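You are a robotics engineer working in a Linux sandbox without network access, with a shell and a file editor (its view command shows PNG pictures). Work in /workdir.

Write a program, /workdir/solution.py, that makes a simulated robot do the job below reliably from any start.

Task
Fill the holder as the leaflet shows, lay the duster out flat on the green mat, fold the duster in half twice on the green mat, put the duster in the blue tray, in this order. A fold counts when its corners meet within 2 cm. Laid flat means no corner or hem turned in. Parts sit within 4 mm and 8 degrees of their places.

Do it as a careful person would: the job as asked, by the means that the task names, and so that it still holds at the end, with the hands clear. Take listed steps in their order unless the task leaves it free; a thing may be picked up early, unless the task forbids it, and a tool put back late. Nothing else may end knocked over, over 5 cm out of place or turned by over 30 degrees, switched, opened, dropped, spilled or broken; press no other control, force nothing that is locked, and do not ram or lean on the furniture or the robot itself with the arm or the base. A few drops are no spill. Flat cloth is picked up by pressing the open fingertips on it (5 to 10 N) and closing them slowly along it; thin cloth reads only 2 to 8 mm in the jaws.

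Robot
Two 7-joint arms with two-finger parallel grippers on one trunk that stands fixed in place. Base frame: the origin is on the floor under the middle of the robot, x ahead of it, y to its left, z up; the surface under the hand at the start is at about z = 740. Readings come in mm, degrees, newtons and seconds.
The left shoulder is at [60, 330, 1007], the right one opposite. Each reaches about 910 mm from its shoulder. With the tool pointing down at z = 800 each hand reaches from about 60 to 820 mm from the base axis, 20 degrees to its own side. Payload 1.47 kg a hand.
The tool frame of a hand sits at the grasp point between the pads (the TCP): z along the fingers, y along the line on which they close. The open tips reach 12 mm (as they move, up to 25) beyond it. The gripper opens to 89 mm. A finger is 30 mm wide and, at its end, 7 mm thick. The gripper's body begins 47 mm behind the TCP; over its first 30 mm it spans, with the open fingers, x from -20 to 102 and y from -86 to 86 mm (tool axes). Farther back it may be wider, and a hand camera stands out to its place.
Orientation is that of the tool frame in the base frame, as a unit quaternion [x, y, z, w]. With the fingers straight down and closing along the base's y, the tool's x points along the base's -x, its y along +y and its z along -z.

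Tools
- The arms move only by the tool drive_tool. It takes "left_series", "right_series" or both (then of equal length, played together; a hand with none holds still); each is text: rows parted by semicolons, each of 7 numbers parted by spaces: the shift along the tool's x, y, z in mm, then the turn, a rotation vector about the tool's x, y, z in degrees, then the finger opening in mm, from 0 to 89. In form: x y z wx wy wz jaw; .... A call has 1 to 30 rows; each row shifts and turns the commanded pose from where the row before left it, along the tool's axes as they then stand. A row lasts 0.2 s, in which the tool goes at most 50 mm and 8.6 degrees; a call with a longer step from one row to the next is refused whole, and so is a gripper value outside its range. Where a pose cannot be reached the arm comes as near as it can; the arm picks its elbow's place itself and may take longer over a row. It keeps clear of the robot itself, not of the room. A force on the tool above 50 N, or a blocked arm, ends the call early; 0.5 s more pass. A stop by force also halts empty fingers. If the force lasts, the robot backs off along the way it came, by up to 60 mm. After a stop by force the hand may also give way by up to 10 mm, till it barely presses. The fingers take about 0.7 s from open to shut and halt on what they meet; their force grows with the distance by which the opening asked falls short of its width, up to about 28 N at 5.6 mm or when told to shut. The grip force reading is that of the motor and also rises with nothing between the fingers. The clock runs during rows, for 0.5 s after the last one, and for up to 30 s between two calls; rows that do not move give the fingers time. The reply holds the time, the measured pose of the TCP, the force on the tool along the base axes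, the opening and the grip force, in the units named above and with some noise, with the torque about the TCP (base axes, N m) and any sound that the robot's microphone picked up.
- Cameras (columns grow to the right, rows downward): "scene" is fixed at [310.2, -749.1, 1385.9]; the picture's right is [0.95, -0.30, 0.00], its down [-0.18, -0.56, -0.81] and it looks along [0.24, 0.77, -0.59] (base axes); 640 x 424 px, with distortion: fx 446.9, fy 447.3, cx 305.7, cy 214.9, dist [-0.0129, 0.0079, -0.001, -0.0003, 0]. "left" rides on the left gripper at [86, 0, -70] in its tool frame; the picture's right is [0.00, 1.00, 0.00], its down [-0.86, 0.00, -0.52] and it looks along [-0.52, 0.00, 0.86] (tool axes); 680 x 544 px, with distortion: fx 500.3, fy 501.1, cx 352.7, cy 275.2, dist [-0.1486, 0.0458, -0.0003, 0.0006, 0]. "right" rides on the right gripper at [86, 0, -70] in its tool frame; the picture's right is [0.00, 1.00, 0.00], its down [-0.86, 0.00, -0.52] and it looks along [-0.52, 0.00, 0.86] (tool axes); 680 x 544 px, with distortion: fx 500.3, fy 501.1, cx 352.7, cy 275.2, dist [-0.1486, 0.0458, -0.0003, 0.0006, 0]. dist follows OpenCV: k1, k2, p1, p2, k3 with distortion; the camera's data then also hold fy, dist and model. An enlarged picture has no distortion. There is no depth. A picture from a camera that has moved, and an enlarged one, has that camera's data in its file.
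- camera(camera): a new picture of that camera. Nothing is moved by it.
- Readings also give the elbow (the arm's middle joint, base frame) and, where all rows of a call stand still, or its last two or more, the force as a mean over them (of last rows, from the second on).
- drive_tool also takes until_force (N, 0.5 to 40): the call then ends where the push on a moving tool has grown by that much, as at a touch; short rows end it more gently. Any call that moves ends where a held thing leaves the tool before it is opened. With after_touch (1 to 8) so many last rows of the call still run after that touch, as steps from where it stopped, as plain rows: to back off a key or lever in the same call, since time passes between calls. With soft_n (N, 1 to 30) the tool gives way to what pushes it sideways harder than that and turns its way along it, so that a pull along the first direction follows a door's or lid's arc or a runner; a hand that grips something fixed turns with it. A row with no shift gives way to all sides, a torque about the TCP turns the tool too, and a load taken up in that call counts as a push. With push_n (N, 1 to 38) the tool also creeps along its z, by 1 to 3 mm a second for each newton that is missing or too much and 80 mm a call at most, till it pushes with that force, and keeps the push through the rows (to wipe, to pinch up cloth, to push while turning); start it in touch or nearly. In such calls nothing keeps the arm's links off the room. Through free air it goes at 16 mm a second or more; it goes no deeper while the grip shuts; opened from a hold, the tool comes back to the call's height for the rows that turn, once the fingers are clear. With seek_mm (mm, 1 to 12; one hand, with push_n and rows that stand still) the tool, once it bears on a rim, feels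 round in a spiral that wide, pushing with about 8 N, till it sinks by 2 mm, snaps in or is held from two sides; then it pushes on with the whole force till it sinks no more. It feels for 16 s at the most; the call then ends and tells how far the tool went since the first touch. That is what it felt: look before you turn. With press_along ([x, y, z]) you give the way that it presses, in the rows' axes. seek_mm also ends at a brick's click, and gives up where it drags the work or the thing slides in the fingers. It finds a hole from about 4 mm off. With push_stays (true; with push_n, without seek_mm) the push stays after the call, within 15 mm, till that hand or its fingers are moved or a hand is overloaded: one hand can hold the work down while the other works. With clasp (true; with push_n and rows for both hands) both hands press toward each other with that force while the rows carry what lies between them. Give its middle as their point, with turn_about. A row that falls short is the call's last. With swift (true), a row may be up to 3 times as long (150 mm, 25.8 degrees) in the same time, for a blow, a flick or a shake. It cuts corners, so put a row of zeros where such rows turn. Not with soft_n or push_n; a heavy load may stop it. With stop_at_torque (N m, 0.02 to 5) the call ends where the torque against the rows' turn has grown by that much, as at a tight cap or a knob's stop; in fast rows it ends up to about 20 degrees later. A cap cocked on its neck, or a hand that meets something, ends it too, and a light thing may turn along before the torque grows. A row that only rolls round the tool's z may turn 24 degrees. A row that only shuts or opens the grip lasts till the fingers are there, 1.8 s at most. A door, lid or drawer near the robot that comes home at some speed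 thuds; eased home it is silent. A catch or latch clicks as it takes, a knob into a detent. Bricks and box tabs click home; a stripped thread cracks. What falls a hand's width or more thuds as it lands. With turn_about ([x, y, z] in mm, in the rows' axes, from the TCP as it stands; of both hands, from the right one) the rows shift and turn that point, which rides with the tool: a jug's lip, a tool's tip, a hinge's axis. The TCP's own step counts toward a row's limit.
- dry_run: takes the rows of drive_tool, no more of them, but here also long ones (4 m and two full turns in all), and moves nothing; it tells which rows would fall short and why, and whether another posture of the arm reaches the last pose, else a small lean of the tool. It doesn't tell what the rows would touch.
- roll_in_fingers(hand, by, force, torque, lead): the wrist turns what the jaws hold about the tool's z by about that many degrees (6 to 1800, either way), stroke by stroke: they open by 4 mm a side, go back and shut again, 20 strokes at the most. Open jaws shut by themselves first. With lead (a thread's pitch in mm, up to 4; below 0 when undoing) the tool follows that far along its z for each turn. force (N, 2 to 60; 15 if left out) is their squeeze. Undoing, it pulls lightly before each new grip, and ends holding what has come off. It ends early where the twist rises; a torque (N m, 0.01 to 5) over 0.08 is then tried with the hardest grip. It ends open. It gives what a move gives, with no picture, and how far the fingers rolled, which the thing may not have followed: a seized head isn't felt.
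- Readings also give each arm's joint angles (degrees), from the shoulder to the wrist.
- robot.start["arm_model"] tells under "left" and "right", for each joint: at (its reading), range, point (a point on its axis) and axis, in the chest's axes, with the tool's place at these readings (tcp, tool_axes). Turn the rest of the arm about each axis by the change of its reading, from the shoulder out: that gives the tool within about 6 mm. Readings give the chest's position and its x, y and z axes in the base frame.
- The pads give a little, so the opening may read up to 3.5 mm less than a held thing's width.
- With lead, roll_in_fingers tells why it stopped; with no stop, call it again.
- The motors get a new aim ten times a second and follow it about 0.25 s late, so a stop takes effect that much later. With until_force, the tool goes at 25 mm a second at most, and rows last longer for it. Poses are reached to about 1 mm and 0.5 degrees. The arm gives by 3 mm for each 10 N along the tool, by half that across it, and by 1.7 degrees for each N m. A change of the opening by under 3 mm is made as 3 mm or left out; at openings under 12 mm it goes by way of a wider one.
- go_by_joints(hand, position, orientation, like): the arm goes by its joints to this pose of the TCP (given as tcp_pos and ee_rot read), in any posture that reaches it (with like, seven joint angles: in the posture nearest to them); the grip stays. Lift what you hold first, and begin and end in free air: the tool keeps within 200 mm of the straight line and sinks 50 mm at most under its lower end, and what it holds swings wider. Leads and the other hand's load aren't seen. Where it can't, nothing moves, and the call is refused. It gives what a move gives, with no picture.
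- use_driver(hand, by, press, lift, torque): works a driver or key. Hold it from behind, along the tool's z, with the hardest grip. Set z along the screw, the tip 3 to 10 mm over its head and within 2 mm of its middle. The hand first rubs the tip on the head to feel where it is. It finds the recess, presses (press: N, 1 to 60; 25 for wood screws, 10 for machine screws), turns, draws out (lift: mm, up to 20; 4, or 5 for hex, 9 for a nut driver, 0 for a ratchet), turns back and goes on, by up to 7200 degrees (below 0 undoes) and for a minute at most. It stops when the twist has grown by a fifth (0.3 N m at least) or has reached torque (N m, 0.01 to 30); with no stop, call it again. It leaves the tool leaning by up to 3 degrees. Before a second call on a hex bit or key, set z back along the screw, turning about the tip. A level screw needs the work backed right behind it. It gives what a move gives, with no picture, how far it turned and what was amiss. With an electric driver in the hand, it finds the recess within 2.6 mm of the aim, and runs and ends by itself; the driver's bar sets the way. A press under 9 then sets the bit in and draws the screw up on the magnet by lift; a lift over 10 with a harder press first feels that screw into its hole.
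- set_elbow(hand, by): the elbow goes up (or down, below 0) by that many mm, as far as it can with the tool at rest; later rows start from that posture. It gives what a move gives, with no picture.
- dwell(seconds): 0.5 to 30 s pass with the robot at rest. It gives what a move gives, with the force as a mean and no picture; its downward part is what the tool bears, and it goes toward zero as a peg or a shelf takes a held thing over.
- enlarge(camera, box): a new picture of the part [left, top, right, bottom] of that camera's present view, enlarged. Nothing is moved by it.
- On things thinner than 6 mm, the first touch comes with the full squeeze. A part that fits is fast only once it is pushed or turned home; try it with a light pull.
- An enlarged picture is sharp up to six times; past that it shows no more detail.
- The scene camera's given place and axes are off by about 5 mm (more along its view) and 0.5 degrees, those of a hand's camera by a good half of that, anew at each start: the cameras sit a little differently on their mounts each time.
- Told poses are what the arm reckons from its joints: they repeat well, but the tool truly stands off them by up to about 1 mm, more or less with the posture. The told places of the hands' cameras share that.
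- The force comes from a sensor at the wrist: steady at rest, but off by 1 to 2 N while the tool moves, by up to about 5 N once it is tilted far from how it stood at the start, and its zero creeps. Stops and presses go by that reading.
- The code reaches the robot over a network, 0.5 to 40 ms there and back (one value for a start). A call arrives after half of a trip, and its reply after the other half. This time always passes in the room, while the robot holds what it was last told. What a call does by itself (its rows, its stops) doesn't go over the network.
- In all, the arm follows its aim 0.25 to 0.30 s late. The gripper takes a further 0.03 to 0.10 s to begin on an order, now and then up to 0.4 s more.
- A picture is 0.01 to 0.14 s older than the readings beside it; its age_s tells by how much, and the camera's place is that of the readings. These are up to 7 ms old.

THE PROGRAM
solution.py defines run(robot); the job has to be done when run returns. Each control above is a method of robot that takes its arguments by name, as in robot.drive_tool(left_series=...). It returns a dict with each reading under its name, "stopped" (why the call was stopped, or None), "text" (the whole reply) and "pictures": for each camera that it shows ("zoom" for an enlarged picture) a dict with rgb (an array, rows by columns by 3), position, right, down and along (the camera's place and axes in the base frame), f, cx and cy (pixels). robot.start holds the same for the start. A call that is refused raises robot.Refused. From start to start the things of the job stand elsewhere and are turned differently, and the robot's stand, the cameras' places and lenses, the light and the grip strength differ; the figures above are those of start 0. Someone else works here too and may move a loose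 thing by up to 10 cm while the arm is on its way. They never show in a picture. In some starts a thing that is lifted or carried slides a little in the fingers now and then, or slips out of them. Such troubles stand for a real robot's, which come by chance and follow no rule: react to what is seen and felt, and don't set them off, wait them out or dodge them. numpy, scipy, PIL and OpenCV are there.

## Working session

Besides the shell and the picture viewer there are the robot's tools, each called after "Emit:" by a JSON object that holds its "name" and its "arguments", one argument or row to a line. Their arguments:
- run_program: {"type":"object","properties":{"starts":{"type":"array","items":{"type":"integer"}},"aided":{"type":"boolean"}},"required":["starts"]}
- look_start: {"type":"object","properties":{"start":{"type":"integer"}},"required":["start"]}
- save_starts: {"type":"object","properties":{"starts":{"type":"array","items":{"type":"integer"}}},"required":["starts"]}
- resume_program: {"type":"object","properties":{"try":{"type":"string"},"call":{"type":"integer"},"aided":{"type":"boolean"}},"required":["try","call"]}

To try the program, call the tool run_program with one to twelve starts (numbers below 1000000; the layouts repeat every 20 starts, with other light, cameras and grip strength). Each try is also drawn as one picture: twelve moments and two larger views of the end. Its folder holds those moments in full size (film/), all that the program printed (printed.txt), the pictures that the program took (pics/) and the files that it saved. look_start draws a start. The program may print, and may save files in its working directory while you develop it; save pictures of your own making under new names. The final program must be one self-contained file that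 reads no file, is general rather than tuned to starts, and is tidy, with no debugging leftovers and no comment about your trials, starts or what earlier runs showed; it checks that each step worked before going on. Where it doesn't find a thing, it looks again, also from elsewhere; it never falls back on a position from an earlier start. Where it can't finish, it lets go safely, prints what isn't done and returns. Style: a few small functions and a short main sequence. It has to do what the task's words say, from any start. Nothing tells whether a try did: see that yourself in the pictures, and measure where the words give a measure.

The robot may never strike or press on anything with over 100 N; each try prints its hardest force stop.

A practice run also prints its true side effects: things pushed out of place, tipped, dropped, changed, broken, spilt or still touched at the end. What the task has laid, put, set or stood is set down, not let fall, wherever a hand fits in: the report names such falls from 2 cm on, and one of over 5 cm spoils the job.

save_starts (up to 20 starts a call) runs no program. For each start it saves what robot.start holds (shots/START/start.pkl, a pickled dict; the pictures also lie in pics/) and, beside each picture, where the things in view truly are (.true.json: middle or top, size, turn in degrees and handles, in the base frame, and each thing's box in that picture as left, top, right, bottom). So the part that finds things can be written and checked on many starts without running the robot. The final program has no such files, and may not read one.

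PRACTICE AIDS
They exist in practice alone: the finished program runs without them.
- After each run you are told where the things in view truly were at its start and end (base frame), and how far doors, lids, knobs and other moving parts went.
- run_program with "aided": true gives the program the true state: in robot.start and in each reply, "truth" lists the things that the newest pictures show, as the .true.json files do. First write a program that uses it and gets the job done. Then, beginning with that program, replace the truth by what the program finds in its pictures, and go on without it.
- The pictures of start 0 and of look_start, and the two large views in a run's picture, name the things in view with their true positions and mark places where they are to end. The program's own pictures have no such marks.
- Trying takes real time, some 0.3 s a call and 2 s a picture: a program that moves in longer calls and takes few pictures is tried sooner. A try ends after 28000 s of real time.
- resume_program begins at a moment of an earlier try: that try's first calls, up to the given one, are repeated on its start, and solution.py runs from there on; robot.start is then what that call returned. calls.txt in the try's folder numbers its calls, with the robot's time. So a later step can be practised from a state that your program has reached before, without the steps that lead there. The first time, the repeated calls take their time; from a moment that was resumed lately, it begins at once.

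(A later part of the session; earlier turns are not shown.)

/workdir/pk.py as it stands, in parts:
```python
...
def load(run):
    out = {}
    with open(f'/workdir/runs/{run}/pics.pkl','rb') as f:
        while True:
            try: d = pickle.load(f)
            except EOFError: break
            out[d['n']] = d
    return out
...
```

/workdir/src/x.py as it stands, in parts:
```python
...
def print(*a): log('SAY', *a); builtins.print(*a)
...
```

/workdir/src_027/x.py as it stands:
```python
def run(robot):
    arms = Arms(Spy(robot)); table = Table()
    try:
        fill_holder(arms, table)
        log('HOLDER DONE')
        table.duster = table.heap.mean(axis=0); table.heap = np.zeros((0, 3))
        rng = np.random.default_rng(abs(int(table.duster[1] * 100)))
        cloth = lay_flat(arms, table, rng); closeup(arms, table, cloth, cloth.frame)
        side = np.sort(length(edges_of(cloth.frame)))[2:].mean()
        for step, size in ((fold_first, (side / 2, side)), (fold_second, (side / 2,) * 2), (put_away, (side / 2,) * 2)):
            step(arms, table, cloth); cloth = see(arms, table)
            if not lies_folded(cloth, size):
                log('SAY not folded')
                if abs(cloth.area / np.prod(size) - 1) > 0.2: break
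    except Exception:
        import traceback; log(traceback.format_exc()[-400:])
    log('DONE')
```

```bash
cd /workdir; sed -n 420,690p src/5_cloth.py; cat src/6_main.py
```

```text
    for (hand, side), corner in zip(SIDE.items(), pair):
        options, crowd = [], walled(obstacles, points[hand], points[other(hand)])
        for pinch in corner_pinches(hand, corner, points[hand], bearing(line), crowd):
            landing = place + np.array([way, side, 0]) * (DUSTER / 2 - 20)
            putting, end = easy_pose(hand, landing, pinch.pose[3] + turn, obstacles)
            options.append((pinch.cost + min(putting, 60) + strain(hand, end) + turn_cost(hand, [pinch.pose, end]), pinch))
        least, pinches[hand] = cheapest(options)
        cost += least + 2 * max(0, 170 - arm_gap(hand, points[hand], points[other(hand)])) + 200 * (pinches[hand].cost > 110)
    return cost, pinches, turn, way


def carried(poses, middle, turn, tip=0):
    """The poses of both hands, turned and tipped forward as one, with the middle of their fingertips at a place."""
    start = np.mean([fingertips(pose) for pose in poses.values()], axis=0)
    rotation = Rotation.from_euler("zy", [turn, tip], degrees=True).as_matrix()
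    return {hand: pose_of(middle + rotation @ (pose[:3] - start), rotation @ tool_axes(pose)) for hand, pose in poses.items()}


def swing_abreast(arms, middle, turn, tip=0):
    """Lift both hands and carry them to a place, turning them as one."""
    lifted = poses_of(arms, SIDE, 130)
    start = np.mean([fingertips(pose) for pose in lifted.values()], axis=0)
    way = [carried(lifted, start + share * (middle - start), share * turn, share * tip) for share in np.linspace(0, 1, 7)]
    arms.move({hand: [poses[hand] for poses in way] for hand in SIDE}, speed=140, settle=1)


def plan_landing(table, yaws, way, width):
    """The paths on which the hands, a width apart, trail the hanging duster onto its place."""
    excess = max(0, width - DUSTER + 20)
    place, plans = laying_place(table) + [0, excess / 2, 0], []
    for back, aside in product((0, 12, 25, 50, 90), (0, -15, 15, -40, 40)):
        middle = place + [way * (DUSTER / 2 - 0.4 * excess - back), aside, 4]
        cost, ends = abreast(table, yaws, middle, width, 26)
        plans.append((cost + 3 * back + 1.5 * abs(aside), ends, aside))
    _, ends, aside = cheapest(plans)
    starts = abreast(table, yaws, place + [-way * (DUSTER / 2 + 35), aside, DUSTER + 5], width, 0)[1]
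    return {hand: [starts[hand], shifted(starts[hand], [way * 25, 0, -45]),
                   shifted(ends[hand], [-way * 60, 0, 22]), shifted(ends[hand], [-way * 20, 0, 0])] for hand in SIDE}


def spread(arms, table, cloth, pair, deep):
    """Lift the duster by two places, straighten it between them and trail it onto the mat; tell whether that was tried."""
    cost, pinches, turn, way = cheapest(plan_spread(table, cloth, order, deep) for order in (pair, pair[::-1]))
    if cost > 260 or not approach(arms, pinches, 45):
        return False
    if not take_cloth(arms, {hand: pinch._replace(press=2.5) if deep else pinch for hand, pinch in pinches.items()}):
        return True
    table.duster, table.trailed = laying_place(table), way * heading(0)
    swing_abreast(arms, np.array([min(table.duster[0], 460), table.duster[1], CLOTH_Z + DUSTER + 15]), turn)
    if len(holding(arms, SIDE)) == 2:
        arms.move(parted(poses_of(arms, SIDE), 1.35 * DUSTER - length(span(arms))), speed=10, until_force=2)
        arms.move(parted(poses_of(arms, SIDE), -5))
    if len(holding(arms, SIDE)) == 2:
        arms.move(plan_landing(table, {hand: arms.pose(hand)[3] for hand in SIDE}, way, length(span(arms))), speed=120)
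    if not salvage(arms, table):
        release(arms, SIDE, 20 * table.trailed)
    return True


def realness(table, cloth, corner):
    """How likely a pointed place is one of the duster's own corners; those that trailed last hung lowest, and are."""
    behind = (cloth.outline @ table.trailed).min() - corner.tip @ table.trailed
    shape = np.interp(corner.angle, (70, 85, 100, 115), (0.85, 0.7, 0.6, 0.25))
    return max(shape, length(table.trailed) * ramp(behind, -110, -40) * ramp(corner.angle, 180, 110))


def promise(table, cloth, a, b):
    """How likely two pointed places are neighbouring corners of the duster."""
    apart = length(a.tip - b.tip)
    hem = max((a.sides @ unit(b.tip - a.tip)).max(), (b.sides @ unit(a.tip - b.tip)).max())
    beyond = (cloth.outline - a.tip) @ np.cross(unit(b.tip - a.tip), UP)
    diagonal = ramp(apart / length(longest_chord(cloth.outline)), 0.88, 0.96)
    return (realness(table, cloth, a) * realness(table, cloth, b) * (1 - 0.85 * diagonal)
            * np.interp(apart / DUSTER, (0.4, 0.5, 0.9, 1.06, 1.15), (0, 0.45, 1, 1, 0))
            * (1 - 0.15 * unit(a.tip + b.tip - 2 * cloth.centre)[0] * (openness(cloth) > 0.75))
            * (0.6 + 0.4 * min(hem / apart, 1)) * (1 - 0.7 * ramp(min(beyond.max(), -beyond.min()), 15, 50)))


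def open_out(arms, table, cloth, chance, doubled):
    """One go at opening the duster, by two likely corners or else by one.

    If it has lain doubled for some goes, it is pinched lightly and farther in, to take its upper layer alone.
    """
    pairs = [(promise(table, cloth, *pair) * chance.uniform(0.8, 1), pair) for pair in combinations(cloth.corners, 2)]
    pairs = [pair for score, pair in sorted(pairs, key=lambda choice: -choice[0]) if score > 0.1]
    corners = sorted(cloth.corners, key=lambda corner: -realness(table, cloth, corner) * chance.uniform(0.7, 1)
                     * length(corner.tip - cloth.centre))
    if not (doubled < 4 and any(spread(arms, table, cloth, pair, doubled > 1) for pair in pairs)
            or any(drag_out(arms, table, corner) for corner in corners)):
        raise Unfinished("the duster lies where no hand can take it")


def plan_wipe(table, cloth, hand, spot, reach):
    """The cost, the hand, its first and last pose and the other hand's pose for a wipe out to a spot on the hem."""
    obstacles, outward, helper = table.obstacles(), unit(spot - cloth.centre), other(hand)
    start, options = spot - reach * outward, []
    pin = cloth.centre + [-55 * outward[0], SIDE[helper] * (110 - 70 * abs(outward[1])), 0]
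    for beyond, turn in product((2, -10), range(0, 360, 45)):
        cost, last = easy_pose(hand, spot + beyond * outward, bearing(outward) + turn, obstacles, jaw=AJAR)
        first = shifted(last, -(reach + beyond) * outward)
        cost += 200 * (min(clearance(pose, AJAR, obstacles) for pose in np.linspace(first, last, 3)) < 4)
        options.append((cost + 3 * (2 - beyond) + abs(abs(wrap(2 * turn)) / 2 - TUNE["wipe"]) / 2 + turn_cost(hand, [first, last])
                        + crowding(first, AJAR, pin + np.outer(range(0, 300, 20), UP)), first, last))
    cost, first, last = cheapest(options)
    crowd = np.vstack([obstacles] + [gripper_points(shifted(first, gap * unit(pin - start)), AJAR) for gap in (0, 25)])
    pinning, hold = cheapest(easy_pose(helper, pin, yaw * SIDE[helper], crowd, jaw=AJAR) for yaw in (90, 180, 270))
    gap = min(arm_gap(hand, start, pin), arm_gap(helper, pin, start))
    return cost + pinning + 2 * max(0, 170 - gap), hand, first, last, hold


def wipe(arms, table, cloth, spot, flaw):
    """Hold the duster down with one hand, and skim outward over it with the other to turn a flap back out.

    A finger on which the hem has caught backs out of it.
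    """
    reach = min(2 * flaw + 45, length(spot - cloth.centre) - 50)
    cost, hand, first, last, hold = cheapest(plan_wipe(table, cloth, hand, spot, reach) for hand in SIDE)
    if cost < 200 and approach(arms, {hand: Pinch(0, first, AJAR), other(hand): Pinch(0, hold, AJAR)}, 12):
        arms.move({hand: first, other(hand): shifted(hold, -8 * UP)}, speed=25, until_force=3)
        arms.press_down(other(hand), 10, 3, push_stays=True)
        before = arms.force(hand)
        arms.move({hand: [first, last]}, speed=60)
        if length((arms.force(hand) - before)[:2]) > 1.5:
            arms.shift([hand], 25 * unit((first - last)[:3]) + 6 * UP, speed=60)
        else:
            arms.press_down(hand, 6, 3)
        arms.shift(SIDE, 100 * UP)
        withdraw(arms, SIDE)


def lies_clear(table, cloth):
    """Whether the duster lies on the mat, as far as there is room, and not on the tray."""
    room = outside(table.mat, corners_of(Flat(laying_place(table), 0, (DUSTER, DUSTER)))).max()
    off_mat = np.quantile(outside(table.mat, cloth.outline), 0.9)
    return off_mat < max(room, 0) + 12 and outside(table.tray, cloth.outline).min() > -4


def smooth(arms, table, allowed):
    """Wipe out what is turned in round an open duster, and the corners that were held; give how it then lies."""
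    wiped = np.zeros(8, bool)
    while True:
        cloth = look_at_cloth(arms, table)
        spots, flaw = hem_spots(cloth), flaws(cloth)
        held = (unit(spots - cloth.centre) @ table.trailed > 0.3) & (np.arange(8) < 4)
        needs = (flaw > allowed - 4 * held) * ~wiped * (flaw + 15 * held)
        if openness(cloth) < 0.84 or needs.max() == 0 or not lies_clear(table, cloth):
            return cloth
        worst = np.argmax(needs)
        wipe(arms, table, cloth, spots[worst], flaw[worst])
        wiped[worst] = True


def lay_flat(arms, table, chance):
    """Spread the duster on the mat till it lies with no corner or hem turned in; give how it lies."""
    doubled = 0
    for count in range(TUNE["goes"]):
        if count % 3 == 0:
            fill_holder(arms, table)
            make_room(arms, table)
        allowed = 8 + 3 * ramp(count, 5, 12)
        cloth = smooth(arms, table, allowed)
        if flaws(cloth).max() <= allowed and openness(cloth) > 0.9 and lies_clear(table, cloth):
            return cloth
        doubled = (doubled % 4 + 1) * (0.42 < openness(cloth) < 0.56)
        open_out(arms, table, cloth, chance, doubled)
    raise Unfinished("the duster would not lie flat")


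# ---------------------------------------------------------------- folding the duster and putting it away

TUNE = dict(goes=20, wipe=0)

# A fold is gripped at two hem spots, an inset from the hem; bias leaves its upper half longer, for the bend.
Fold = namedtuple("Fold", "spots inset bite bias thickness")
FOLDS = (Fold([4, 6], [-16, 16], 38, 0, 3), Fold([5, 7], [-20, 20], 36, 0, 9))


def plan_fold(table, ends, how, goal):
    """The cost, the grasps at both ends of a line, the turn that brings them abreast, and their tip before the table."""
    obstacles, plans = table.obstacles(), [(np.inf, {}, 0, 0)]
    brink = np.array([table.near_edge() - 45, goal[1], 830])
    for order, flips in product((ends, ends[::-1]), product((0, 180), repeat=2)):
        line = bearing(order[0] - order[1])
        turn = wrap(90 - line)
        for lean in range(0, 31, 3) if abs(turn) < 125 else ():
            grasps = {hand: tip_pose(place + how.bias * heading(line - 90), line + flip, side * (lean if flip else -lean), 0)
                      for (hand, side), place, flip in zip(SIDE.items(), order, flips)}
            if clearance(grasps["left"], how.bite, gripper_points(grasps["right"], how.bite)) < 13:
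                continue
            for tip in (0, 15, 30):
                stages = [grasps, carried(grasps, brink, turn, tip), carried(grasps, goal, turn)]
                cost = sum(max(strain(hand, stage[hand]) + crowding(stage[hand], how.bite, obstacles) for stage in stages)
                           + turn_cost(hand, [stage[hand] for stage in stages]) for hand in SIDE)
                plans.append((cost + lean + tip / 2, grasps, turn, tip))
    return cheapest(plans)


def tip_over(arms, hands, onward):
    """Open the leading finger, so that the pinched ridge lies down onward, and withdraw."""
    rows = {}
    for hand in hands:
        step = onward * (32 - arms.opening(hand)) / 8 @ tool_axes(arms.pose(hand))
        rows[hand] = [[*step, 0, 0, 0, width] for width in np.linspace(arms.opening(hand), 32, 5)[1:]]
    arms.drive(rows)
    arms.shift(hands, onward * 6 + 8 * UP, speed=50, jaw=32)
    withdraw(arms, hands)


def fold(arms, table, cloth, how):
    """Lift the duster by both ends of its middle line, and lay it down halved, with the fold at the far side.

    It hangs in front of the table first and is dragged in over the edge, so that no corner gets tucked under.
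    """
    ends, hanging = hem_spots(cloth)[how.spots], (DUSTER - how.bite) / 2
    line = ends[0] - ends[1]
    place = np.array([table.mat.centre[0] - 78, laying_place(table, length(line))[1], CLOTH_Z])
    goal = place + [hanging - DUSTER / 4, 0, how.thickness]
    cost, grasps, turn, tip = plan_fold(table, ends + np.outer(how.inset, unit(line)), how, goal)
    pinches = {hand: Pinch(cost, pose, how.bite) for hand, pose in grasps.items()}
    if cost < 230 and approach(arms, pinches, 30) and take_cloth(arms, pinches, how is FOLDS[1]):
        table.duster, brink = place, goal[0] - table.near_edge()
        swing_abreast(arms, goal + [-brink - 45, 0, hanging + 35], turn, tip)
        way = [carried(grasps, goal + [-back, 0, up], turn, tip * back / (brink + 45))
               for back, up in ((brink + 45, hanging - 40), (brink, hanging - 40), (40, 25), (0, 0))]
        if len(holding(arms, SIDE)) == 2:
            arms.move({hand: [poses[hand] for poses in way] for hand in SIDE}, speed=90)
        if not salvage(arms, table):
            tip_over(arms, SIDE, heading(0))


def plan_tow(table, cloth, hand, flip):
    """The cost, the hand, its grasp on the duster's far edge, the path into the tray and the way that it ends."""
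    obstacles, edge = table.obstacles(), hem_spots(cloth)[7]
    outward = np.cross(unit(edges_of(cloth.frame)[3]), UP)
    onward = max(heading(table.tray.yaw + np.arange(0, 360, 90)), key=lambda way: way @ (table.tray.centre - table.mat.centre))
    goal = at_height(table.tray.centre, CLOTH_Z + 9) + onward * (DUSTER / 4 - 13)
    grasp = tip_pose(edge - 8 * outward, bearing(outward) + flip, 0, 0)
    turn, place, path = wrap(bearing(onward) - bearing(outward)), edge - 19 * outward + 28 * UP, []
    for share in (0.33, 0.66, 0.9):
        place = place + 20 * heading(bearing(outward) + (share - 0.16) * turn)
        path.append(tip_pose(place, grasp[3] + share * turn, 0, 0))
    path += [tip_pose(goal + up * UP - back * onward, grasp[3] + turn, 0, 0) for back, up in ((165, 35), (95, 35), (25, 15), (0, 0))]
    cost = max(strain(hand, pose) + crowding(pose, BITE, obstacles[obstacles[:, 2] > HOLDER_Z - 4]) for pose in path)
    cost += strain(hand, grasp) + crowding(grasp, BITE, obstacles) + turn_cost(hand, [grasp, *path])
    return cost, hand, Pinch(cost, grasp, BITE, -11 * outward), path, onward


def put_away(arms, table, cloth, level):
    """Take the folded duster by its fold, with the fingertips at a level over the mat, and tow it into the tray."""
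    if not look_at_tray(arms, table):
        raise Unfinished("the blue tray was not found")
    cost, hand, nip, path, onward = cheapest(plan_tow(table, cloth, *how) for how in product(SIDE, (-90, 90)))
    if cost < 150 and approach(arms, {hand: nip}, 25):
        arms.move({hand: shifted(nip.pose, (MAT_Z + level - CLOTH_Z) * UP)}, speed=25, until_force=2)
        slide_fingers(arms, {hand: nip.drift})
        arms.shift([hand], 18 * UP, speed=60)
        if holding(arms, [hand]):
            arms.move({hand: path}, speed=70)
            table.duster = fingertips(arms.pose(hand)) - 45 * onward
        tip_over(arms, [hand], onward)
        look_at_tray(arms, table)




# ---------------------------------------------------------------- the job

STEPS = ["fill the holder", "lay the duster flat", "fold it once", "fold it twice", "put it in the tray"]


def in_tray(table, cloth):
    return outside(table.tray, cloth.outline).max() < 2


def fold_checked(arms, table, cloth, how, slack):
    """Fold the duster, again if it was not picked up; give how it lies, or None if its corners do not meet."""
    size = np.array([DUSTER / 2, DUSTER * round(2 * openness(cloth)) / 2])
    for _ in range(3):
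        before = cloth
        fold(arms, table, cloth, how)
        cloth = look_at_cloth(arms, table)
        if not lies_alike(before, cloth):
            break
    return cloth if misfit(cloth, size) < slack and lies_clear(table, cloth) else None


def put_away_checked(arms, table, cloth, slack):
    """Bring the duster into the tray, again if it fell short; tell whether it lies there still folded."""
    for level in (7, 5, 2, 0):
        put_away(arms, table, cloth, level)
        cloth = look_at_cloth(arms, table)
        if misfit(cloth, (DUSTER / 2, DUSTER / 2)) > slack:
            break
        if in_tray(table, cloth):
            return True
    return False


def attempt(arms, table, chance, slack, done):
    """Go through the steps in their order, noting each that has worked, till one has not."""
    fill_holder(arms, table)
    done[:] = STEPS[:1]
    cloth = lay_flat(arms, table, chance)
    done[:] = STEPS[:2]
    for how in FOLDS:
        cloth = fold_checked(arms, table, cloth, how, slack)
        if cloth is None:
            return
        done.append(STEPS[len(done)])
    if put_away_checked(arms, table, cloth, slack):
        done[:] = STEPS if holder_is_full(arms, table) else []


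def stand_clear(arms):
    """Set down whatever is still held, and take the hands out of the way."""
    for hand in holding(arms, SIDE):
        arms.shift([hand], (TABLE_Z - arms.pose(hand)[2]) * UP, speed=25, until_force=3)
        arms.grip([hand], arms.opening(hand) + 20)
    arms.travel({hand: arms.rest_pose(hand) for hand in SIDE})


def run(robot):
    arms, table, chance, done = Arms(robot), Table(), np.random.default_rng(0), []
    reason = "the duster's corners would not stay together"
    try:
        for slack in (0, 0, 2, 4, 8, 20):
            if done != STEPS:
                attempt(arms, table, chance, slack, done)
    except (Unfinished, robot.Refused) as trouble:
        reason = trouble
    with suppress(robot.Refused):
        stand_clear(arms)
    print("All done." if done == STEPS else f"Not done ({reason}): {', '.join(STEPS[len(done):])}.")
```

```bash
cd /workdir; cat src/dev.py src/x.py src/y.py build.sh s2.sh; ./s2.sh 044
```

```text
# ================================================================ DEV HOOKS
import pickle, time, builtins, functools
np.set_printoptions(suppress=True, linewidth=250, precision=1)
class Dev:
    t0 = time.time(); truth = {}; n = 0; clock = 0; calls = 0; arms = None; limit = 1e9
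def fmt(v):
    if isinstance(v, Picture): return 'pic%d' % v.n
    if isinstance(v, Part): return v.name
    if isinstance(v, (float, np.floating)): return '%.2f' % v
    if isinstance(v, np.ndarray): return str(np.round(v, 2 if np.abs(v).max(initial=0) <= 1 else 1).tolist()).replace(' ', '') if v.size < 20 else 'arr%s' % (v.shape,)
    if isinstance(v, (tuple, list)): return '(' + ' '.join(fmt(x) for x in v[:8]) + ')'
    if isinstance(v, dict): return '{' + ' '.join(fmt(k) + ':' + fmt(x) for k, x in v.items()) + '}'
    return str(v) if isinstance(v, (str, int, bool, np.bool_, np.integer, type(None))) else '.'
def log(*a):
    with open('log.txt', 'a') as f: builtins.print('%4.0f %5.1f #%d' % (time.time() - Dev.t0, Dev.clock, Dev.calls), *[fmt(x) for x in a], file=f)
class Spy:
    def __init__(s, r):
        s.r = r; s.start = r.start; s.Refused = r.Refused
        for t in r.start.get('truth', []): Dev.truth[t['name']] = t
    def __getattr__(s, name):
        def call(**kw):
            r = getattr(s.r, name)(**kw); Dev.calls += 1
            Dev.clock = r.get('clock', Dev.clock)
            for t in r.get('truth', []): Dev.truth[t['name']] = t
            if name == 'camera': Dev.shot = r['pictures'][kw['camera']]
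            if name == 'drive_tool':
                extra = {k: str(v)[:110] for k, v in r.items() if k not in ('stopped', 'text', 'clock', 'truth', 'pictures') and not k.startswith(('stop', 'left_', 'right_', 'chest', 'left joints', 'right joints'))}
                for h in SIDE:
                    if h + '_series' in kw:
                        y, p, ro = Rotation.from_matrix(Rotation.from_quat(r[h + '_ee_rot']).as_matrix() * [-1, 1, -1]).as_euler('ZYX', degrees=True)
                        log('  mv', h[0], np.array([*r[h + '_tcp_pos'], y, -p, ro]), 'F', np.array(r[h + '_force']), 'w', r[h + '_opening'], 'q', np.round(r[h + '_joint angles']).astype(int), *[k for k in kw if 'series' not in k])
                st = r['stopped'] or ''
                if 'as much as was asked' in st: log('  mv touch')
                elif st: log('  STOP', st[:200])
                if extra: log('  NOTE', *[k[:5] + v[v.find(': '):][:70] for k, v in extra.items()])
            return r
        return call
_look = Arms.look
def look(self, hand):
    p = _look(self, hand); Dev.n += 1; p.n = Dev.n
    shot = dict(Dev.shot); shot['rgb'] = cv2.imencode('.jpg', shot['rgb'][:, :, ::-1], [cv2.IMWRITE_JPEG_QUALITY, 97, cv2.IMWRITE_JPEG_SAMPLING_FACTOR, cv2.IMWRITE_JPEG_SAMPLING_FACTOR_444])[1]
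    with open('pics.pkl', 'ab') as f: pickle.dump(dict(n=p.n, hand=hand, shot=shot, white=self.white[hand], pose=self.pose(hand), jaw=self.opening(hand), truth=dict(Dev.truth), clock=Dev.clock), f)
    return p
Arms.look = look
def trace(*names):
    for name in names:
        owner, _, attr = name.rpartition('.')
        f = getattr(globals()[owner], attr) if owner else globals().get(name)
        if f is None: continue
        def g(*a, _f=f, _n=attr, **k):
            r = _f(*a, **k); log(_n, *[x for x in a if not isinstance(x, (Arms, Table))], '->', r); return r
        if owner: setattr(globals()[owner], attr, g)
        else: globals()[name] = g
def snap(arms, centre, half=200):
    if not hasattr(Dev, 'sc'): Dev.sc = arms.robot.start.get('pictures', {}).get('scene') or arms.robot.camera(camera='scene')['pictures']['scene']
    c = Dev.sc
    q = np.array([c['right'], c['down'], c['along']]) @ (np.array(centre) - c['position'])
    u, v, k = c['cx'] + c['f'] * q[0] / q[2], c['cy'] + c['f'] * q[1] / q[2], half * c['f'] / q[2]
    try: arms.robot.enlarge(camera='scene', box=[int(max(0, u - 1.5 * k)), int(max(0, v - k)), int(min(640, u + 1.5 * k)), int(min(424, v + k))])
    except arms.robot.Refused: pass
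def true_cloth(tag=''):
    d = Dev.truth.get('duster')
    if not d: return
    c = np.array(d['own_corners'])
    log('TRUE', tag, c.astype(int), 'open', d['lies_open'], 'top', d['top_z'], 'sides', length(c - np.roll(c, -1, 0)).round().astype(int))
    return c
trace('fit_flat', 'take', 'see_held', 'see_hole', 'insert', 'seat', 'turn_up', 'holder_is_full', 'Table.see_tray', 'misfit', 'lies_clear', 'in_tray', 'Table.see_holder', 'Table.see_part', 'pinch_up', 'approach', )
def act(name):
    f = globals()[name]
    def g(arms, *a, **k):
        n = Dev.calls; log('>>', name)
        if name == 'fold' and a[2] is FOLDS[0]: closeup(arms, a[0], a[1], a[1].frame)
        r = f(arms, *a, **k); Dev.last = name
        log('ACT' if Dev.calls > n else 'ACT no' if name == 'wipe' else 'skip', name + (str(np.argmin(length(hem_spots(a[1]) - a[2]))) if name == 'wipe' else '*' if name == 'spread' and a[3] else ('_first' if a[2] is FOLDS[0] else '_second') if name == 'fold' else ''), r); return r
    globals()[name] = g
for name in ('spread', 'wipe', 'drag_out', 'fold', 'put_away'): act(name)
_lac = look_at_cloth
def look_at_cloth(arms, table, *a, **k):
    cloth = _lac(arms, table, *a, **k); own = true_cloth()
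    log('SEEN p%d' % Dev.n, 'area', openness(cloth), 'flaws', flaws(cloth).round().astype(int), 'dents', dents(cloth).round().astype(int), 'edges', length(edges_of(cloth.frame)).round().astype(int), 'frame', cloth.frame[:, :2].round().astype(int))
    if getattr(Dev, 'last', '') in ('fold', 'put_away'): closeup(arms, table, cloth, cloth.frame); Dev.last = ''
    if time.time() - Dev.t0 > Dev.limit: raise Unfinished('dev time')
    return cloth
def held_log(name):
    f = globals()[name]
    def g(arms, hands, *a, **k):
        log('HELD', [arms.opening(h) for h in hands], int(length(span(arms))) if len(hands) == 2 else '', '-' if a and a[0][0] < -0.5 else '')
        return f(arms, hands, *a, **k)
    globals()[name] = g
_po0 = pinch_once
def pinch_once(arms, pinches, *a):
    _po0(arms, pinches, *a)
    if len(pinches) == 1 and length(span(arms)) < 125: log('SAY', 'pinch', *[arms.opening(h) for h in pinches])
held_log('release'); held_log('tip_over')
_hm = hands_meet
def hands_meet(poses, jaws):
    r = _hm(poses, jaws)
    if r: log('NOTE guard', poses['left'][-1], poses['right'][-1])
    return r
def closeup(arms, table, cloth, points):
    hand = 'left' if arms.pose('left')[2] > arms.pose('right')[2] else 'right'
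    p = Picture(Dev.shot, arms.white[hand], arms.pose(hand), 89); px = p.pixels(np.array(points))
    lo, hi = np.maximum(px.min(0) - 25, 0).astype(int), np.minimum(px.max(0) + 25, [679, 543]).astype(int)
    try: arms.robot.enlarge(camera=hand, box=[*lo.tolist(), *hi.tolist()])
    except arms.robot.Refused: pass
def see(arms, table):
    return look_at_cloth(arms, table)
def resumed(robot):
    arms = Arms(Spy(robot)); t = Table(); arms.robot.camera(camera='scene'); T = Dev.truth
    t.mat = Flat(at_height(T['green mat']['top'], 742), 0, MAT_SIZE)
    t.holder = Flat(at_height(T['wooden holder']['centre'], 768), T['wooden holder']['yaw'], HOLDER_SIZE)
    t.tray = Flat(at_height(T['blue tray'].get('centre') or T['blue tray']['top'], 760), T['blue tray']['yaw'], TRAY_SIZE)
    t.seated = set(PARTS); t.duster = np.array(T['duster']['centre']); log('HOLDER DONE')
    return arms, t
def peek(arms, hand):
    arms.robot.enlarge(camera=hand, box=[130, 150, 570, 543]); snap(arms, fingertips(arms.pose(hand)) - 30 * UP, 80)
_run = run
def run(robot):
    Dev.limit = 2000
    try: _run(Spy(robot))
    except Exception:
        import traceback; log(traceback.format_exc()[-700:])
    log('DONE')
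def print(*a): log('SAY', *a); builtins.print(*a)
_lf = lay_flat
def lay_flat(*a):
    log('HOLDER DONE'); return _lf(*a)
_wp = wipe
def wipe(*a):
    TUNE['wipe'] = 45 * (Dev.n % 2); return _wp(*a)
def run(robot):
    arms, table = resumed(robot)
    try:
        cloth = look_at_cloth(arms, table)
        for how in FOLDS[0 if openness(cloth) > .7 else 1:]:
            fold(arms, table, cloth, how); cloth = see(arms, table)
    except Exception:
        import traceback; log(traceback.format_exc()[-600:])
    log('DONE')
def state(arms, tag, half=90):
    c = np.mean([fingertips(arms.pose(h)) for h in SIDE], axis=0)
    snap(arms, c - min(50, c[2] - 760) * UP, half)
    d = np.array(Dev.truth['duster']['own_corners'])
    log('SAY', tag, (d - c).round().astype(int), [arms.opening(h) for h in SIDE])
_sw = swing_abreast
def swing_abreast(arms, middle, *a):
    if length(span(arms)) > 170: return _sw(arms, middle, *a)
    arms.shift(SIDE, 130 * UP, speed=100); state(arms, 'hang')
    lifted = poses_of(arms, SIDE); turn, tip = a
    start = np.mean([fingertips(pose) for pose in lifted.values()], axis=0)
    way = [carried(lifted, start + share * (middle - start), share * turn, share * tip) for share in np.linspace(0, 1, 7)]
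    arms.move({hand: [poses[hand] for poses in way] for hand in SIDE}, speed=140, settle=1)
_to = tip_over
def tip_over(arms, *a):
    _to(arms, *a)
_po = pinch_once
def pinch_once(arms, pinches, *a):
    h = next(iter(pinches)); near = len(pinches) == 1 and holding(arms, [other(h)])
    if near: state(arms, 'before', 70)
    _po(arms, pinches, *a)
    if near: state(arms, 'after', 70)
#!/bin/bash
cd /workdir; cat src/[1-9]_*.py src/dev.py src/${1:-x}.py > solution.py && python3 -c "import solution" && date
#!/bin/bash
cd /workdir; python3 sm.py $1 -q | sed -E 's/ own\[.*//; s/ #[0-9]+ p/ p/; s/!SAY Not done \(dev time.*/T/' | tr '\n' ' ' | sed -E 's/== /\n/g; s/pokes ([0-9]+) seats ([0-9]+) ups ([0-9]+) stops ([0-9]+) notes [0-9]+; end/H\1,\2,\3,\4/g; s/ f\[[^]]*\]//g; s/>fold_first/\n  F1/g; s/>fold_second/\n  F2/g; s/>put_away/\n  PUT/g; s/(\]\]) [0-9]+ p[0-9]+ d\[[^]]*\] e\[[^]]*\] GAP ?[0-9]* ?\[\[[^>s]*\]\]/\1/g; s/>//g'

044_start120 H0,5,0,0 2048s 23 D 28 S 83 S 98 w3 92 w0 94 w1 94 p34 
  F1 50 p35 d[3,4,7,1] e[140,283,140,272] GAP[[-2,1,4],[-3,3,1]] P3.50 P2.40 P3.50 
  F2 28 p36 d[9,29,6,3] e[163,152,147,144] GAP 49 [[-9,-2,3],[-12,-2,4],[-38,-29,9]] S 43 S 50 S* 98 w0 89 w3 94 w2 96 S 93 w3 90 w0 91 w2 91 w1 88 w5 90 S 93 w0 87 w3 92 w2 91 S 93 w3 93 w1 87 w0 91 w2 93 w5 93 w7 96 p71 
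  F1 50 p72 d[2,8,9,2] e[141,290,140,269] GAP[[2,-17,10],[7,-5,19]] T 
044_start122 H8,5,0,0 2012s 20 D 34 S 40 S 93 w0 91 w3 92 w1 93 p34 
  F1 48 p35 d[3,6,4,2] e[138,280,137,270] GAP[[0,4,3],[-2,11,1]] P2.80 P9.40 P9.40 P9.40 P8.00 
  F2 44 p36 d[3,4,8,3] e[139,256,141,237] GAP 259 [[-13,-259,0],[-15,-238,0],[-2,-2,3]] S 63 S 82 S 94 w0 89 w3 93 S 90 w0 94 w3 90 w2 92 w1 87 w5 89 S 93 w0 95 p58 
  F1 49 p59 d[3,3,6,2] e[137,276,138,273] GAP[[-1,-2,6],[3,0,4]] T 
044_start123 H0,5,0,0 1134s 23 D 42 S 33 S 60 S 77 S 94 w2 95 p34 
  F1 50 p35 d[2,7,4,3] e[139,282,139,277] GAP[[-6,-10,3],[2,-4,11]] P4.00 P4.50 
  F2 26 p36 d[3,11,2,4] e[143,149,140,139] GAP 26 [[-4,-5,0],[18,9,1],[0,-1,8]] 
  PUT 26 p39 d[6,4,3,3] e[143,141,138,143] GAP 14 [[-4,6,3],[-9,8,3],[-6,5,12]] !SAY All done. 
044_start124 H7,5,0,0 2012s 21 D 49 S 76 S 79 S 97 w1 97 w3 98 p34 
  F1 52 p35 d[3,6,18,1] e[140,291,150,278] GAP[[4,13,12],[-30,16,7]] S 53 S* 47 S* 71 S 98 w0 91 w3 91 w2 90 w5 90 w1 90 w7 90 S 95 w3 54 S 95 w0 90 w3 94 S 93 w3 91 w2 87 w0 88 w5 91 w1 88 w7 91 S 97 w0 92 w3 91 w2 93 p73 T 
044_start125 H5,5,0,0 2008s 24 D 34 S 95 w3 90 w0 90 w2 90 w4 91 !miss S 91 w3 90 w1 89 w0 92 w5 92 w7 92 S 98 w0 94 p42 
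  F1 49 p43 d[2,3,4,7] e[140,280,137,273] GAP[[-3,-1,2],[-2,-2,9]] P3.20 P4.00 
  F2 26 p44 d[4,9,9,4] e[147,143,143,140] GAP 18 [[-8,-4,0],[-9,-6,7],[-1,2,16]] 
  PUT 26 p47 d[14,3,4,2] e[148,139,138,146] GAP 25 [[-1,1,1],[-3,0,9],[10,-19,12]] D 33 S 46 S 88 w0 89 w3 88 w1 91 w2 91 S 95 w0 92 w3 94 w1 97 S 94 w3 96 p69 T 
044_start128 H1,5,0,0 1787s 23 D 39 S 86 w3 90 !LOST w2 91 w0 91 S 96 w0 93 w3 95 w2 91 w1 94 S 98 w3 94 w1 90 w0 90 w5 95 !LOST !miss S 94 S 93 S 90 w1 88 w2 81 S 95 w1 95 w2 96 w0 98 p55 
  F1 51 p56 d[2,8,1,2] e[141,284,137,279] GAP[[8,5,17],[4,11,3]] P3.10 P4.40 
  F2 26 p57 d[6,2,8,2] e[147,144,142,139] GAP 22 [[-6,-3,7],[-10,1,11],[12,2,13]] 
  PUT 26 p60 d[3,7,3,5] e[144,141,139,145] GAP 17 [[-2,2,10],[2,-11,13],[3,4,14]] !SAY All done. 
044_start130 H2,5,0,0 2080s 25 D 30 S 73 S 86 w3 97 no w0 96 !LOST S 97 w0 98 p38 
  F1 50 p39 d[2,3,4,1] e[140,278,138,277] GAP[[-1,1,3],[3,-4,1]] P4.50 P2.40 P2.40 P2.40 P2.40 !LOST 
  F2 45 p40 d[3,26,7,2] e[147,269,137,242] GAP 269 [[6,-223,0],[26,29,0],[14,-240,4]] S 61 S 68 S 96 S 97 w3 98 p55 
  F1 51 p56 d[2,4,6,1] e[140,282,138,277] GAP[[-4,3,1],[3,-8,3]] P2.90 P2.40 P4.00 
  F2 26 p57 d[15,6,6,3] e[143,142,146,142] GAP 25 [[-3,1,1],[20,-9,4],[2,-9,5]] T 
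044_start131 H0,5,0,0 2068s 23 D 37 S 84 w3 88 w0 95 S 97 w3 94 w1 95 w0 96 !LOST S 85 w1 95 p38 D 43 S 38 S 51 S 89 w2 89 w0 87 w3 89 w5 89 w7 90 S 94 w0 89 w3 90 w1 92 w2 92 S 39 S 74 S 76 S 95 w2 95 p66 
  F1 50 p67 d[2,6,6,2] e[138,284,139,272] GAP[[2,9,4],[2,15,17]] T 
044_start135 H5,5,0,0 2077s 21 D 38 S 63 S 94 w0 95 S 96 w3 96 w0 97 w1 93 p36 
  F1 49 p37 d[2,6,5,2] e[140,281,138,271] GAP[[1,1,8],[0,4,10]] P3.10 P3.10 P3.90 
  F2 26 p38 d[3,13,3,4] e[146,148,140,136] GAP 31 [[-17,-17,0],[7,2,0],[-13,-8,10]] S 54 S 95 w3 89 w0 94 w2 93 S 95 w3 97 w0 97 p55 
  F1 49 p56 d[3,3,4,1] e[137,279,138,274] GAP[[1,3,1],[1,8,2]] P3.10 P3.90 
  F2 25 p57 d[4,6,4,3] e[145,139,142,135] GAP 27 [[2,-5,0],[14,-23,2],[18,-14,5]] 
  PUT 26 p60 d[8,7,4,6] e[145,142,135,152] GAP 27 [[2,13,2],[7,14,4],[-2,-11,5]] D 22 T 
044_start137 H2,5,0,0 1216s 22 D 44 S 34 S 83 !LOST S 43 S 95 w0 97 w3 99 p35 
  F1 50 p36 d[2,5,8,2] e[139,283,142,278] GAP[[0,0,2],[-3,6,14]] P3.60 P4.00 
  F2 26 p37 d[4,8,5,3] e[146,145,142,139] GAP 26 [[-7,-6,2],[-7,-4,3],[12,-2,19]] !LOST 
  PUT 26 p40 d[4,8,6,3] e[146,145,142,140] GAP 26 [[-7,-6,2],[-7,-4,3],[12,-2,19]] 
  PUT 25 p43 d[6,3,4,3] e[140,138,136,146] GAP 20 [[-5,5,3],[-5,5,5],[-4,-7,18]] !SAY All done. 
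044_start138 H0,5,0,0 2009s 23 S 87 w3 87 w5 86 w7 83 S 95 w3 93 w0 96 p32 
  F1 50 p33 d[3,5,6,1] e[140,283,141,275] GAP[[5,3,1],[0,6,10]] P0.00 P6.00 P3.60 
  F2 29 p34 d[4,11,32,17] e[148,174,141,155] GAP 37 [[-12,30,0],[-8,2,1],[-2,36,8]] P2.00 S 60 S 98 p42 
  F1 51 p43 d[2,5,3,2] e[141,284,137,278] GAP[[0,-5,6],[3,-7,11]] P2.90 P4.00 
  F2 26 p44 d[10,8,5,4] e[148,140,143,142] GAP 28 [[-24,-7,0],[-26,-11,2],[-20,-5,15]] 
  PUT 28 p47 d[24,7,5,10] e[153,145,142,158] GAP 38 [[15,-3,7],[-11,18,16],[-13,19,20]] D 35 S 42 S 66 S 96 w0 92 w3 91 w1 92 p63 T 
044_start139 H2,7,0,1 2007s 24 D 34 S 34 S 50 S 61 !LOST S 31 !STOP  (right hand): the force on the tool passed its limit at 50 N (the readings are from after the stop) S 75 S 94 no w3 95 w2 95 S 94 w0 94 w3 95 w2 97 S 94 w0 88 w2 89 S 85 no w3 85 w2 83 S 95 no w3 95 w1 95 S 96 w0 91 no w3 91 w2 92 S 89 no w3 89 p75 T 
```

```bash
cd /workdir; cat z.sh zz.sh mont.py; ls runs/044_start123/pics | head -80 | tr '\n' ' '; python3 - <<'E'
import pickle
f=open('runs/044_start123/pics.pkl','rb'); L=[]
try:
    while 1: L.append(pickle.load(f))
except EOFError: pass
for k in (33,34,35,-1): print(L[k]['truth']['duster'])
E
ls runs | sed 's/_start.*//' | uniq -c | tr '\n' ' '
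```

```text
#!/bin/bash
cd /workdir; rm -f v/a.jpg; d=$(ls -d runs/* | tail -1)
python3 sm.py $(basename $d)
python3 mont.py v/a.jpg ${2:-5} ${3:-300} $(ls $d/pics/*zoom.png | tail -${1:-10}); date
#!/bin/bash
# zz.sh runs count "picks" width
cd /workdir; rm -f v/a.jpg; fs=""
for d in $(ls -d runs/* | tail -$1); do python3 sm.py $(basename $d) | grep -v "^=="; for k in $3; do fs="$fs $(ls $d/pics/*zoom.png | tail -$2 | sed -n ${k}p)"; done; done
python3 mont.py v/a.jpg $(echo $3 | wc -w) ${4:-380} $fs; date
import sys,cv2,numpy as np,os
def mont(files,out,cols=3,w=640):
    ims=[]
    for f in files:
        im=cv2.imread(f) if isinstance(f,str) else f
        h=int(w*0.8); s=min(w/im.shape[1],h/im.shape[0])
        r=cv2.resize(im,None,fx=s,fy=s,interpolation=cv2.INTER_AREA)[:h,:w]; c=np.zeros((h,w,3),np.uint8); c[:r.shape[0],:r.shape[1]]=r
        if isinstance(f,str): cv2.putText(c,os.path.basename(f)[:-4],(5,16),0,0.5,(0,0,255),1)
        ims.append(c)
    while len(ims)%cols: ims.append(np.zeros_like(ims[0]))
    cv2.imwrite(out,np.vstack([np.hstack(ims[i:i+cols]) for i in range(0,len(ims),cols)]))
if __name__=='__main__':
    mont(sys.argv[4:],sys.argv[1],int(sys.argv[2]),int(sys.argv[3]))
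000_left.json 000_left.png 000_right.json 000_right.png 000_scene.json 000_scene.png 004_left.json 004_left.png 005_right.json 005_right.png 007_left.json 007_left.png 008_right.json 008_right.png 011_left.json 011_left.png 016_left.json 016_left.png 018_left.json 018_left.png 027_left.json 027_left.png 032_left.json 032_left.png 035_left.json 035_left.png 044_right.json 044_right.png 049_right.json 049_right.png 051_right.json 051_right.png 060_right.json 060_right.png 065_right.json 065_right.png 068_right.json 068_right.png 077_right.json 077_right.png 081_right.json 081_right.png 084_right.json 084_right.png 092_left.json 092_left.png 093_right.json 093_right.png 096_left.json 096_left.png 097_right.json 097_right.png 099_right.json 099_right.png 101_left.json 101_left.png 116_right.json 116_right.png 134_right.json 134_right.png 152_left.json 152_left.png 153_right.json 153_right.png 155_right.json 155_right.png 158_right.json 158_right.png 182_right.json 182_right.png 199_right.json 199_right.png 210_right.json 210_right.png 211_zoom.json 211_zoom.png 225_right.json 225_right.png 226_zoom.json 226_zoom.png {'name': 'duster', 'centre': [461.0, -9.0, 744.0], 'corners': [[327.0, 123.0, 742.0], [325.0, -145.0, 753.0], [595.0, -141.0, 743.0], [596.0, 122.0, 755.0]], 'top_z': 756.0, 'own_corners': [[596.0, 122.0, 755.0], [327.0, 123.0, 742.0], [325.0, -145.0, 753.0], [595.0, -141.0, 743.0]], 'lies_open': 0.95}
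{'name': 'duster', 'centre': [411.0, -16.0, 745.0], 'corners': [[351.0, 123.0, 743.0], [351.0, -155.0, 754.0], [484.0, -152.0, 750.0], [482.0, 119.0, 752.0]], 'top_z': 761.0, 'own_corners': [[351.0, 123.0, 743.0], [345.0, 113.0, 746.0], [351.0, -155.0, 754.0], [349.0, -151.0, 743.0]], 'lies_open': 0.5}
{'name': 'duster', 'centre': [415.0, -5.0, 747.0], 'corners': [[349.0, 59.0, 745.0], [348.0, -78.0, 760.0], [483.0, -76.0, 752.0], [485.0, 59.0, 743.0]], 'top_z': 760.0, 'own_corners': [[349.0, 59.0, 745.0], [367.0, 68.0, 746.0], [349.0, 58.0, 753.0], [345.0, 54.0, 745.0]], 'lies_open': 0.27}
{'name': 'duster', 'centre': [574.0, -262.0, 750.0], 'corners': [[497.0, -205.0, 763.0], [510.0, -337.0, 756.0], [643.0, -329.0, 756.0], [634.0, -192.0, 752.0]], 'top_z': 763.0, 'own_corners': [[634.0, -192.0, 752.0], [638.0, -198.0, 749.0], [632.0, -193.0, 761.0], [629.0, -190.0, 752.0]], 'lies_open': 0.26}
      1 002       1 003       1 004      12 005       6 006       6 007       6 008       1 009       1 010       1 011       1 012       6 013       1 014       1 015       1 016       1 017       1 018       1 019       1 020       1 021      12 022       1 023       1 024       8 025       1 026       1 027       1 028       1 029       1 030       1 031       1 032       1 033      12 034       1 035       1 036       1 037       1 038       1 039       1 040       1 041       1 042       1 043      12 044 
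```

```bash
cd /workdir; for d in src_021 src_022 src_027; do echo == $d; grep -n -A3 "^def fold\|^def plan_fold\|^def lay_over\|^def .*fold" $d/5_cloth.py | cut -c1-190; done; ls
```

```text
== src_021
403:def fold_first(arms, table, cloth):
404-    """Lift the duster by both ends of its middle line and lay it down halved."""
405-    middles, obstacles = (cloth.frame + edges_of(cloth.frame) / 2)[[0, 2]], table.obstacles()
406-    line, jaw = middles[0] - middles[1], TUNE["jaw1"]
--
415:def fold_second(arms, table, cloth):
416-    """Lift the halved duster by its middle and lay it down quartered, with the fold to the right."""
417-    edges, obstacles = edges_of(cloth.frame), table.obstacles()
418-    long, jaw, onward = (edges[1] - edges[3]) / 2, TUNE["jaw2"], heading(-90)
== src_022
115:def lies_folded(cloth, size):
116-    """Whether the outline is a full rectangle of a given size."""
117-    over = np.sort(length(edges_of(cloth.frame))) - np.repeat(size, 2)
118-    return over.min() > -16 and over.max() < 10 and dents(cloth).max() < 14 and cloth.area > 0.86 * np.prod(size)
--
498:def fold_first(arms, table, cloth):
499-    """Lift the duster by both ends of its middle line and lay it down halved."""
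500-    middles, obstacles = (cloth.frame + edges_of(cloth.frame) / 2)[[0, 2]], table.obstacles()
501-    line, bite = middles[0] - middles[1], TUNE["jaw1"]
--
510:def fold_second(arms, table, cloth):
511-    """Lift the halved duster by its middle and lay it down quartered, with the fold to the right."""
512-    edges, obstacles = edges_of(cloth.frame), table.obstacles()
513-    long, bite, onward = (edges[1] - edges[3]) / 2, TUNE["jaw2"], heading(-90)
== src_027
120:def lies_folded(cloth, size):
121-    """Whether the outline is a full rectangle of a given size."""
122-    over = np.sort(length(edges_of(cloth.frame))) - np.repeat(size, 2)
123-    return over.min() > -16 and over.max() < 10 and dents(cloth).max() < 14 and cloth.area > 0.86 * np.prod(size)
--
528:def fold_first(arms, table, cloth):
529-    """Lift the duster by both ends of its middle line and lay it down halved."""
530-    middles, obstacles = hem_spots(cloth)[[4, 6]], table.obstacles()
531-    line, bite = middles[0] - middles[1], TUNE["jaw1"]
--
540:def fold_second(arms, table, cloth):
541-    """Lift the halved duster by its middle and lay it down quartered, with the fold at the far side."""
542-    edges, obstacles = edges_of(cloth.frame), table.obstacles()
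543-    long, bite = unit(edges[1] - edges[3]), TUNE["jaw2"]
base.py
build.sh
heaps.py
last.sh
log.txt
mont.py
ov.py
pics
pk.py
runs
s2.sh
shots
sm.py
sm.sh
solution.py
src
src_021
src_022
src_027
start0
sub.py
t1.py
t10.py
t11.py
t12.py
t13.py
t14.py
t15.py
t16.py
t17.py
t18.py
t19.py
t2.py
t3.py
t4.py
t5.py
t6.py
t7.py
t8.py
t9.py
util.py
v
z.sh
zz.sh
```

```bash
cd /workdir; rm -f v/a.jpg; ls runs/044_start{123,137}/pics/*zoom.png; python3 mont.py v/a.jpg 3 600 $(ls runs/044_start123/pics/*zoom.png | head -3) $(ls runs/044_start137/pics/*zoom.png | head -3)
```

```text
runs/044_start123/pics/211_zoom.png
runs/044_start123/pics/226_zoom.png
runs/044_start123/pics/247_zoom.png
runs/044_start123/pics/267_zoom.png
runs/044_start137/pics/242_zoom.png
runs/044_start137/pics/258_zoom.png
runs/044_start137/pics/279_zoom.png
runs/044_start137/pics/293_zoom.png
runs/044_start137/pics/310_zoom.png
```

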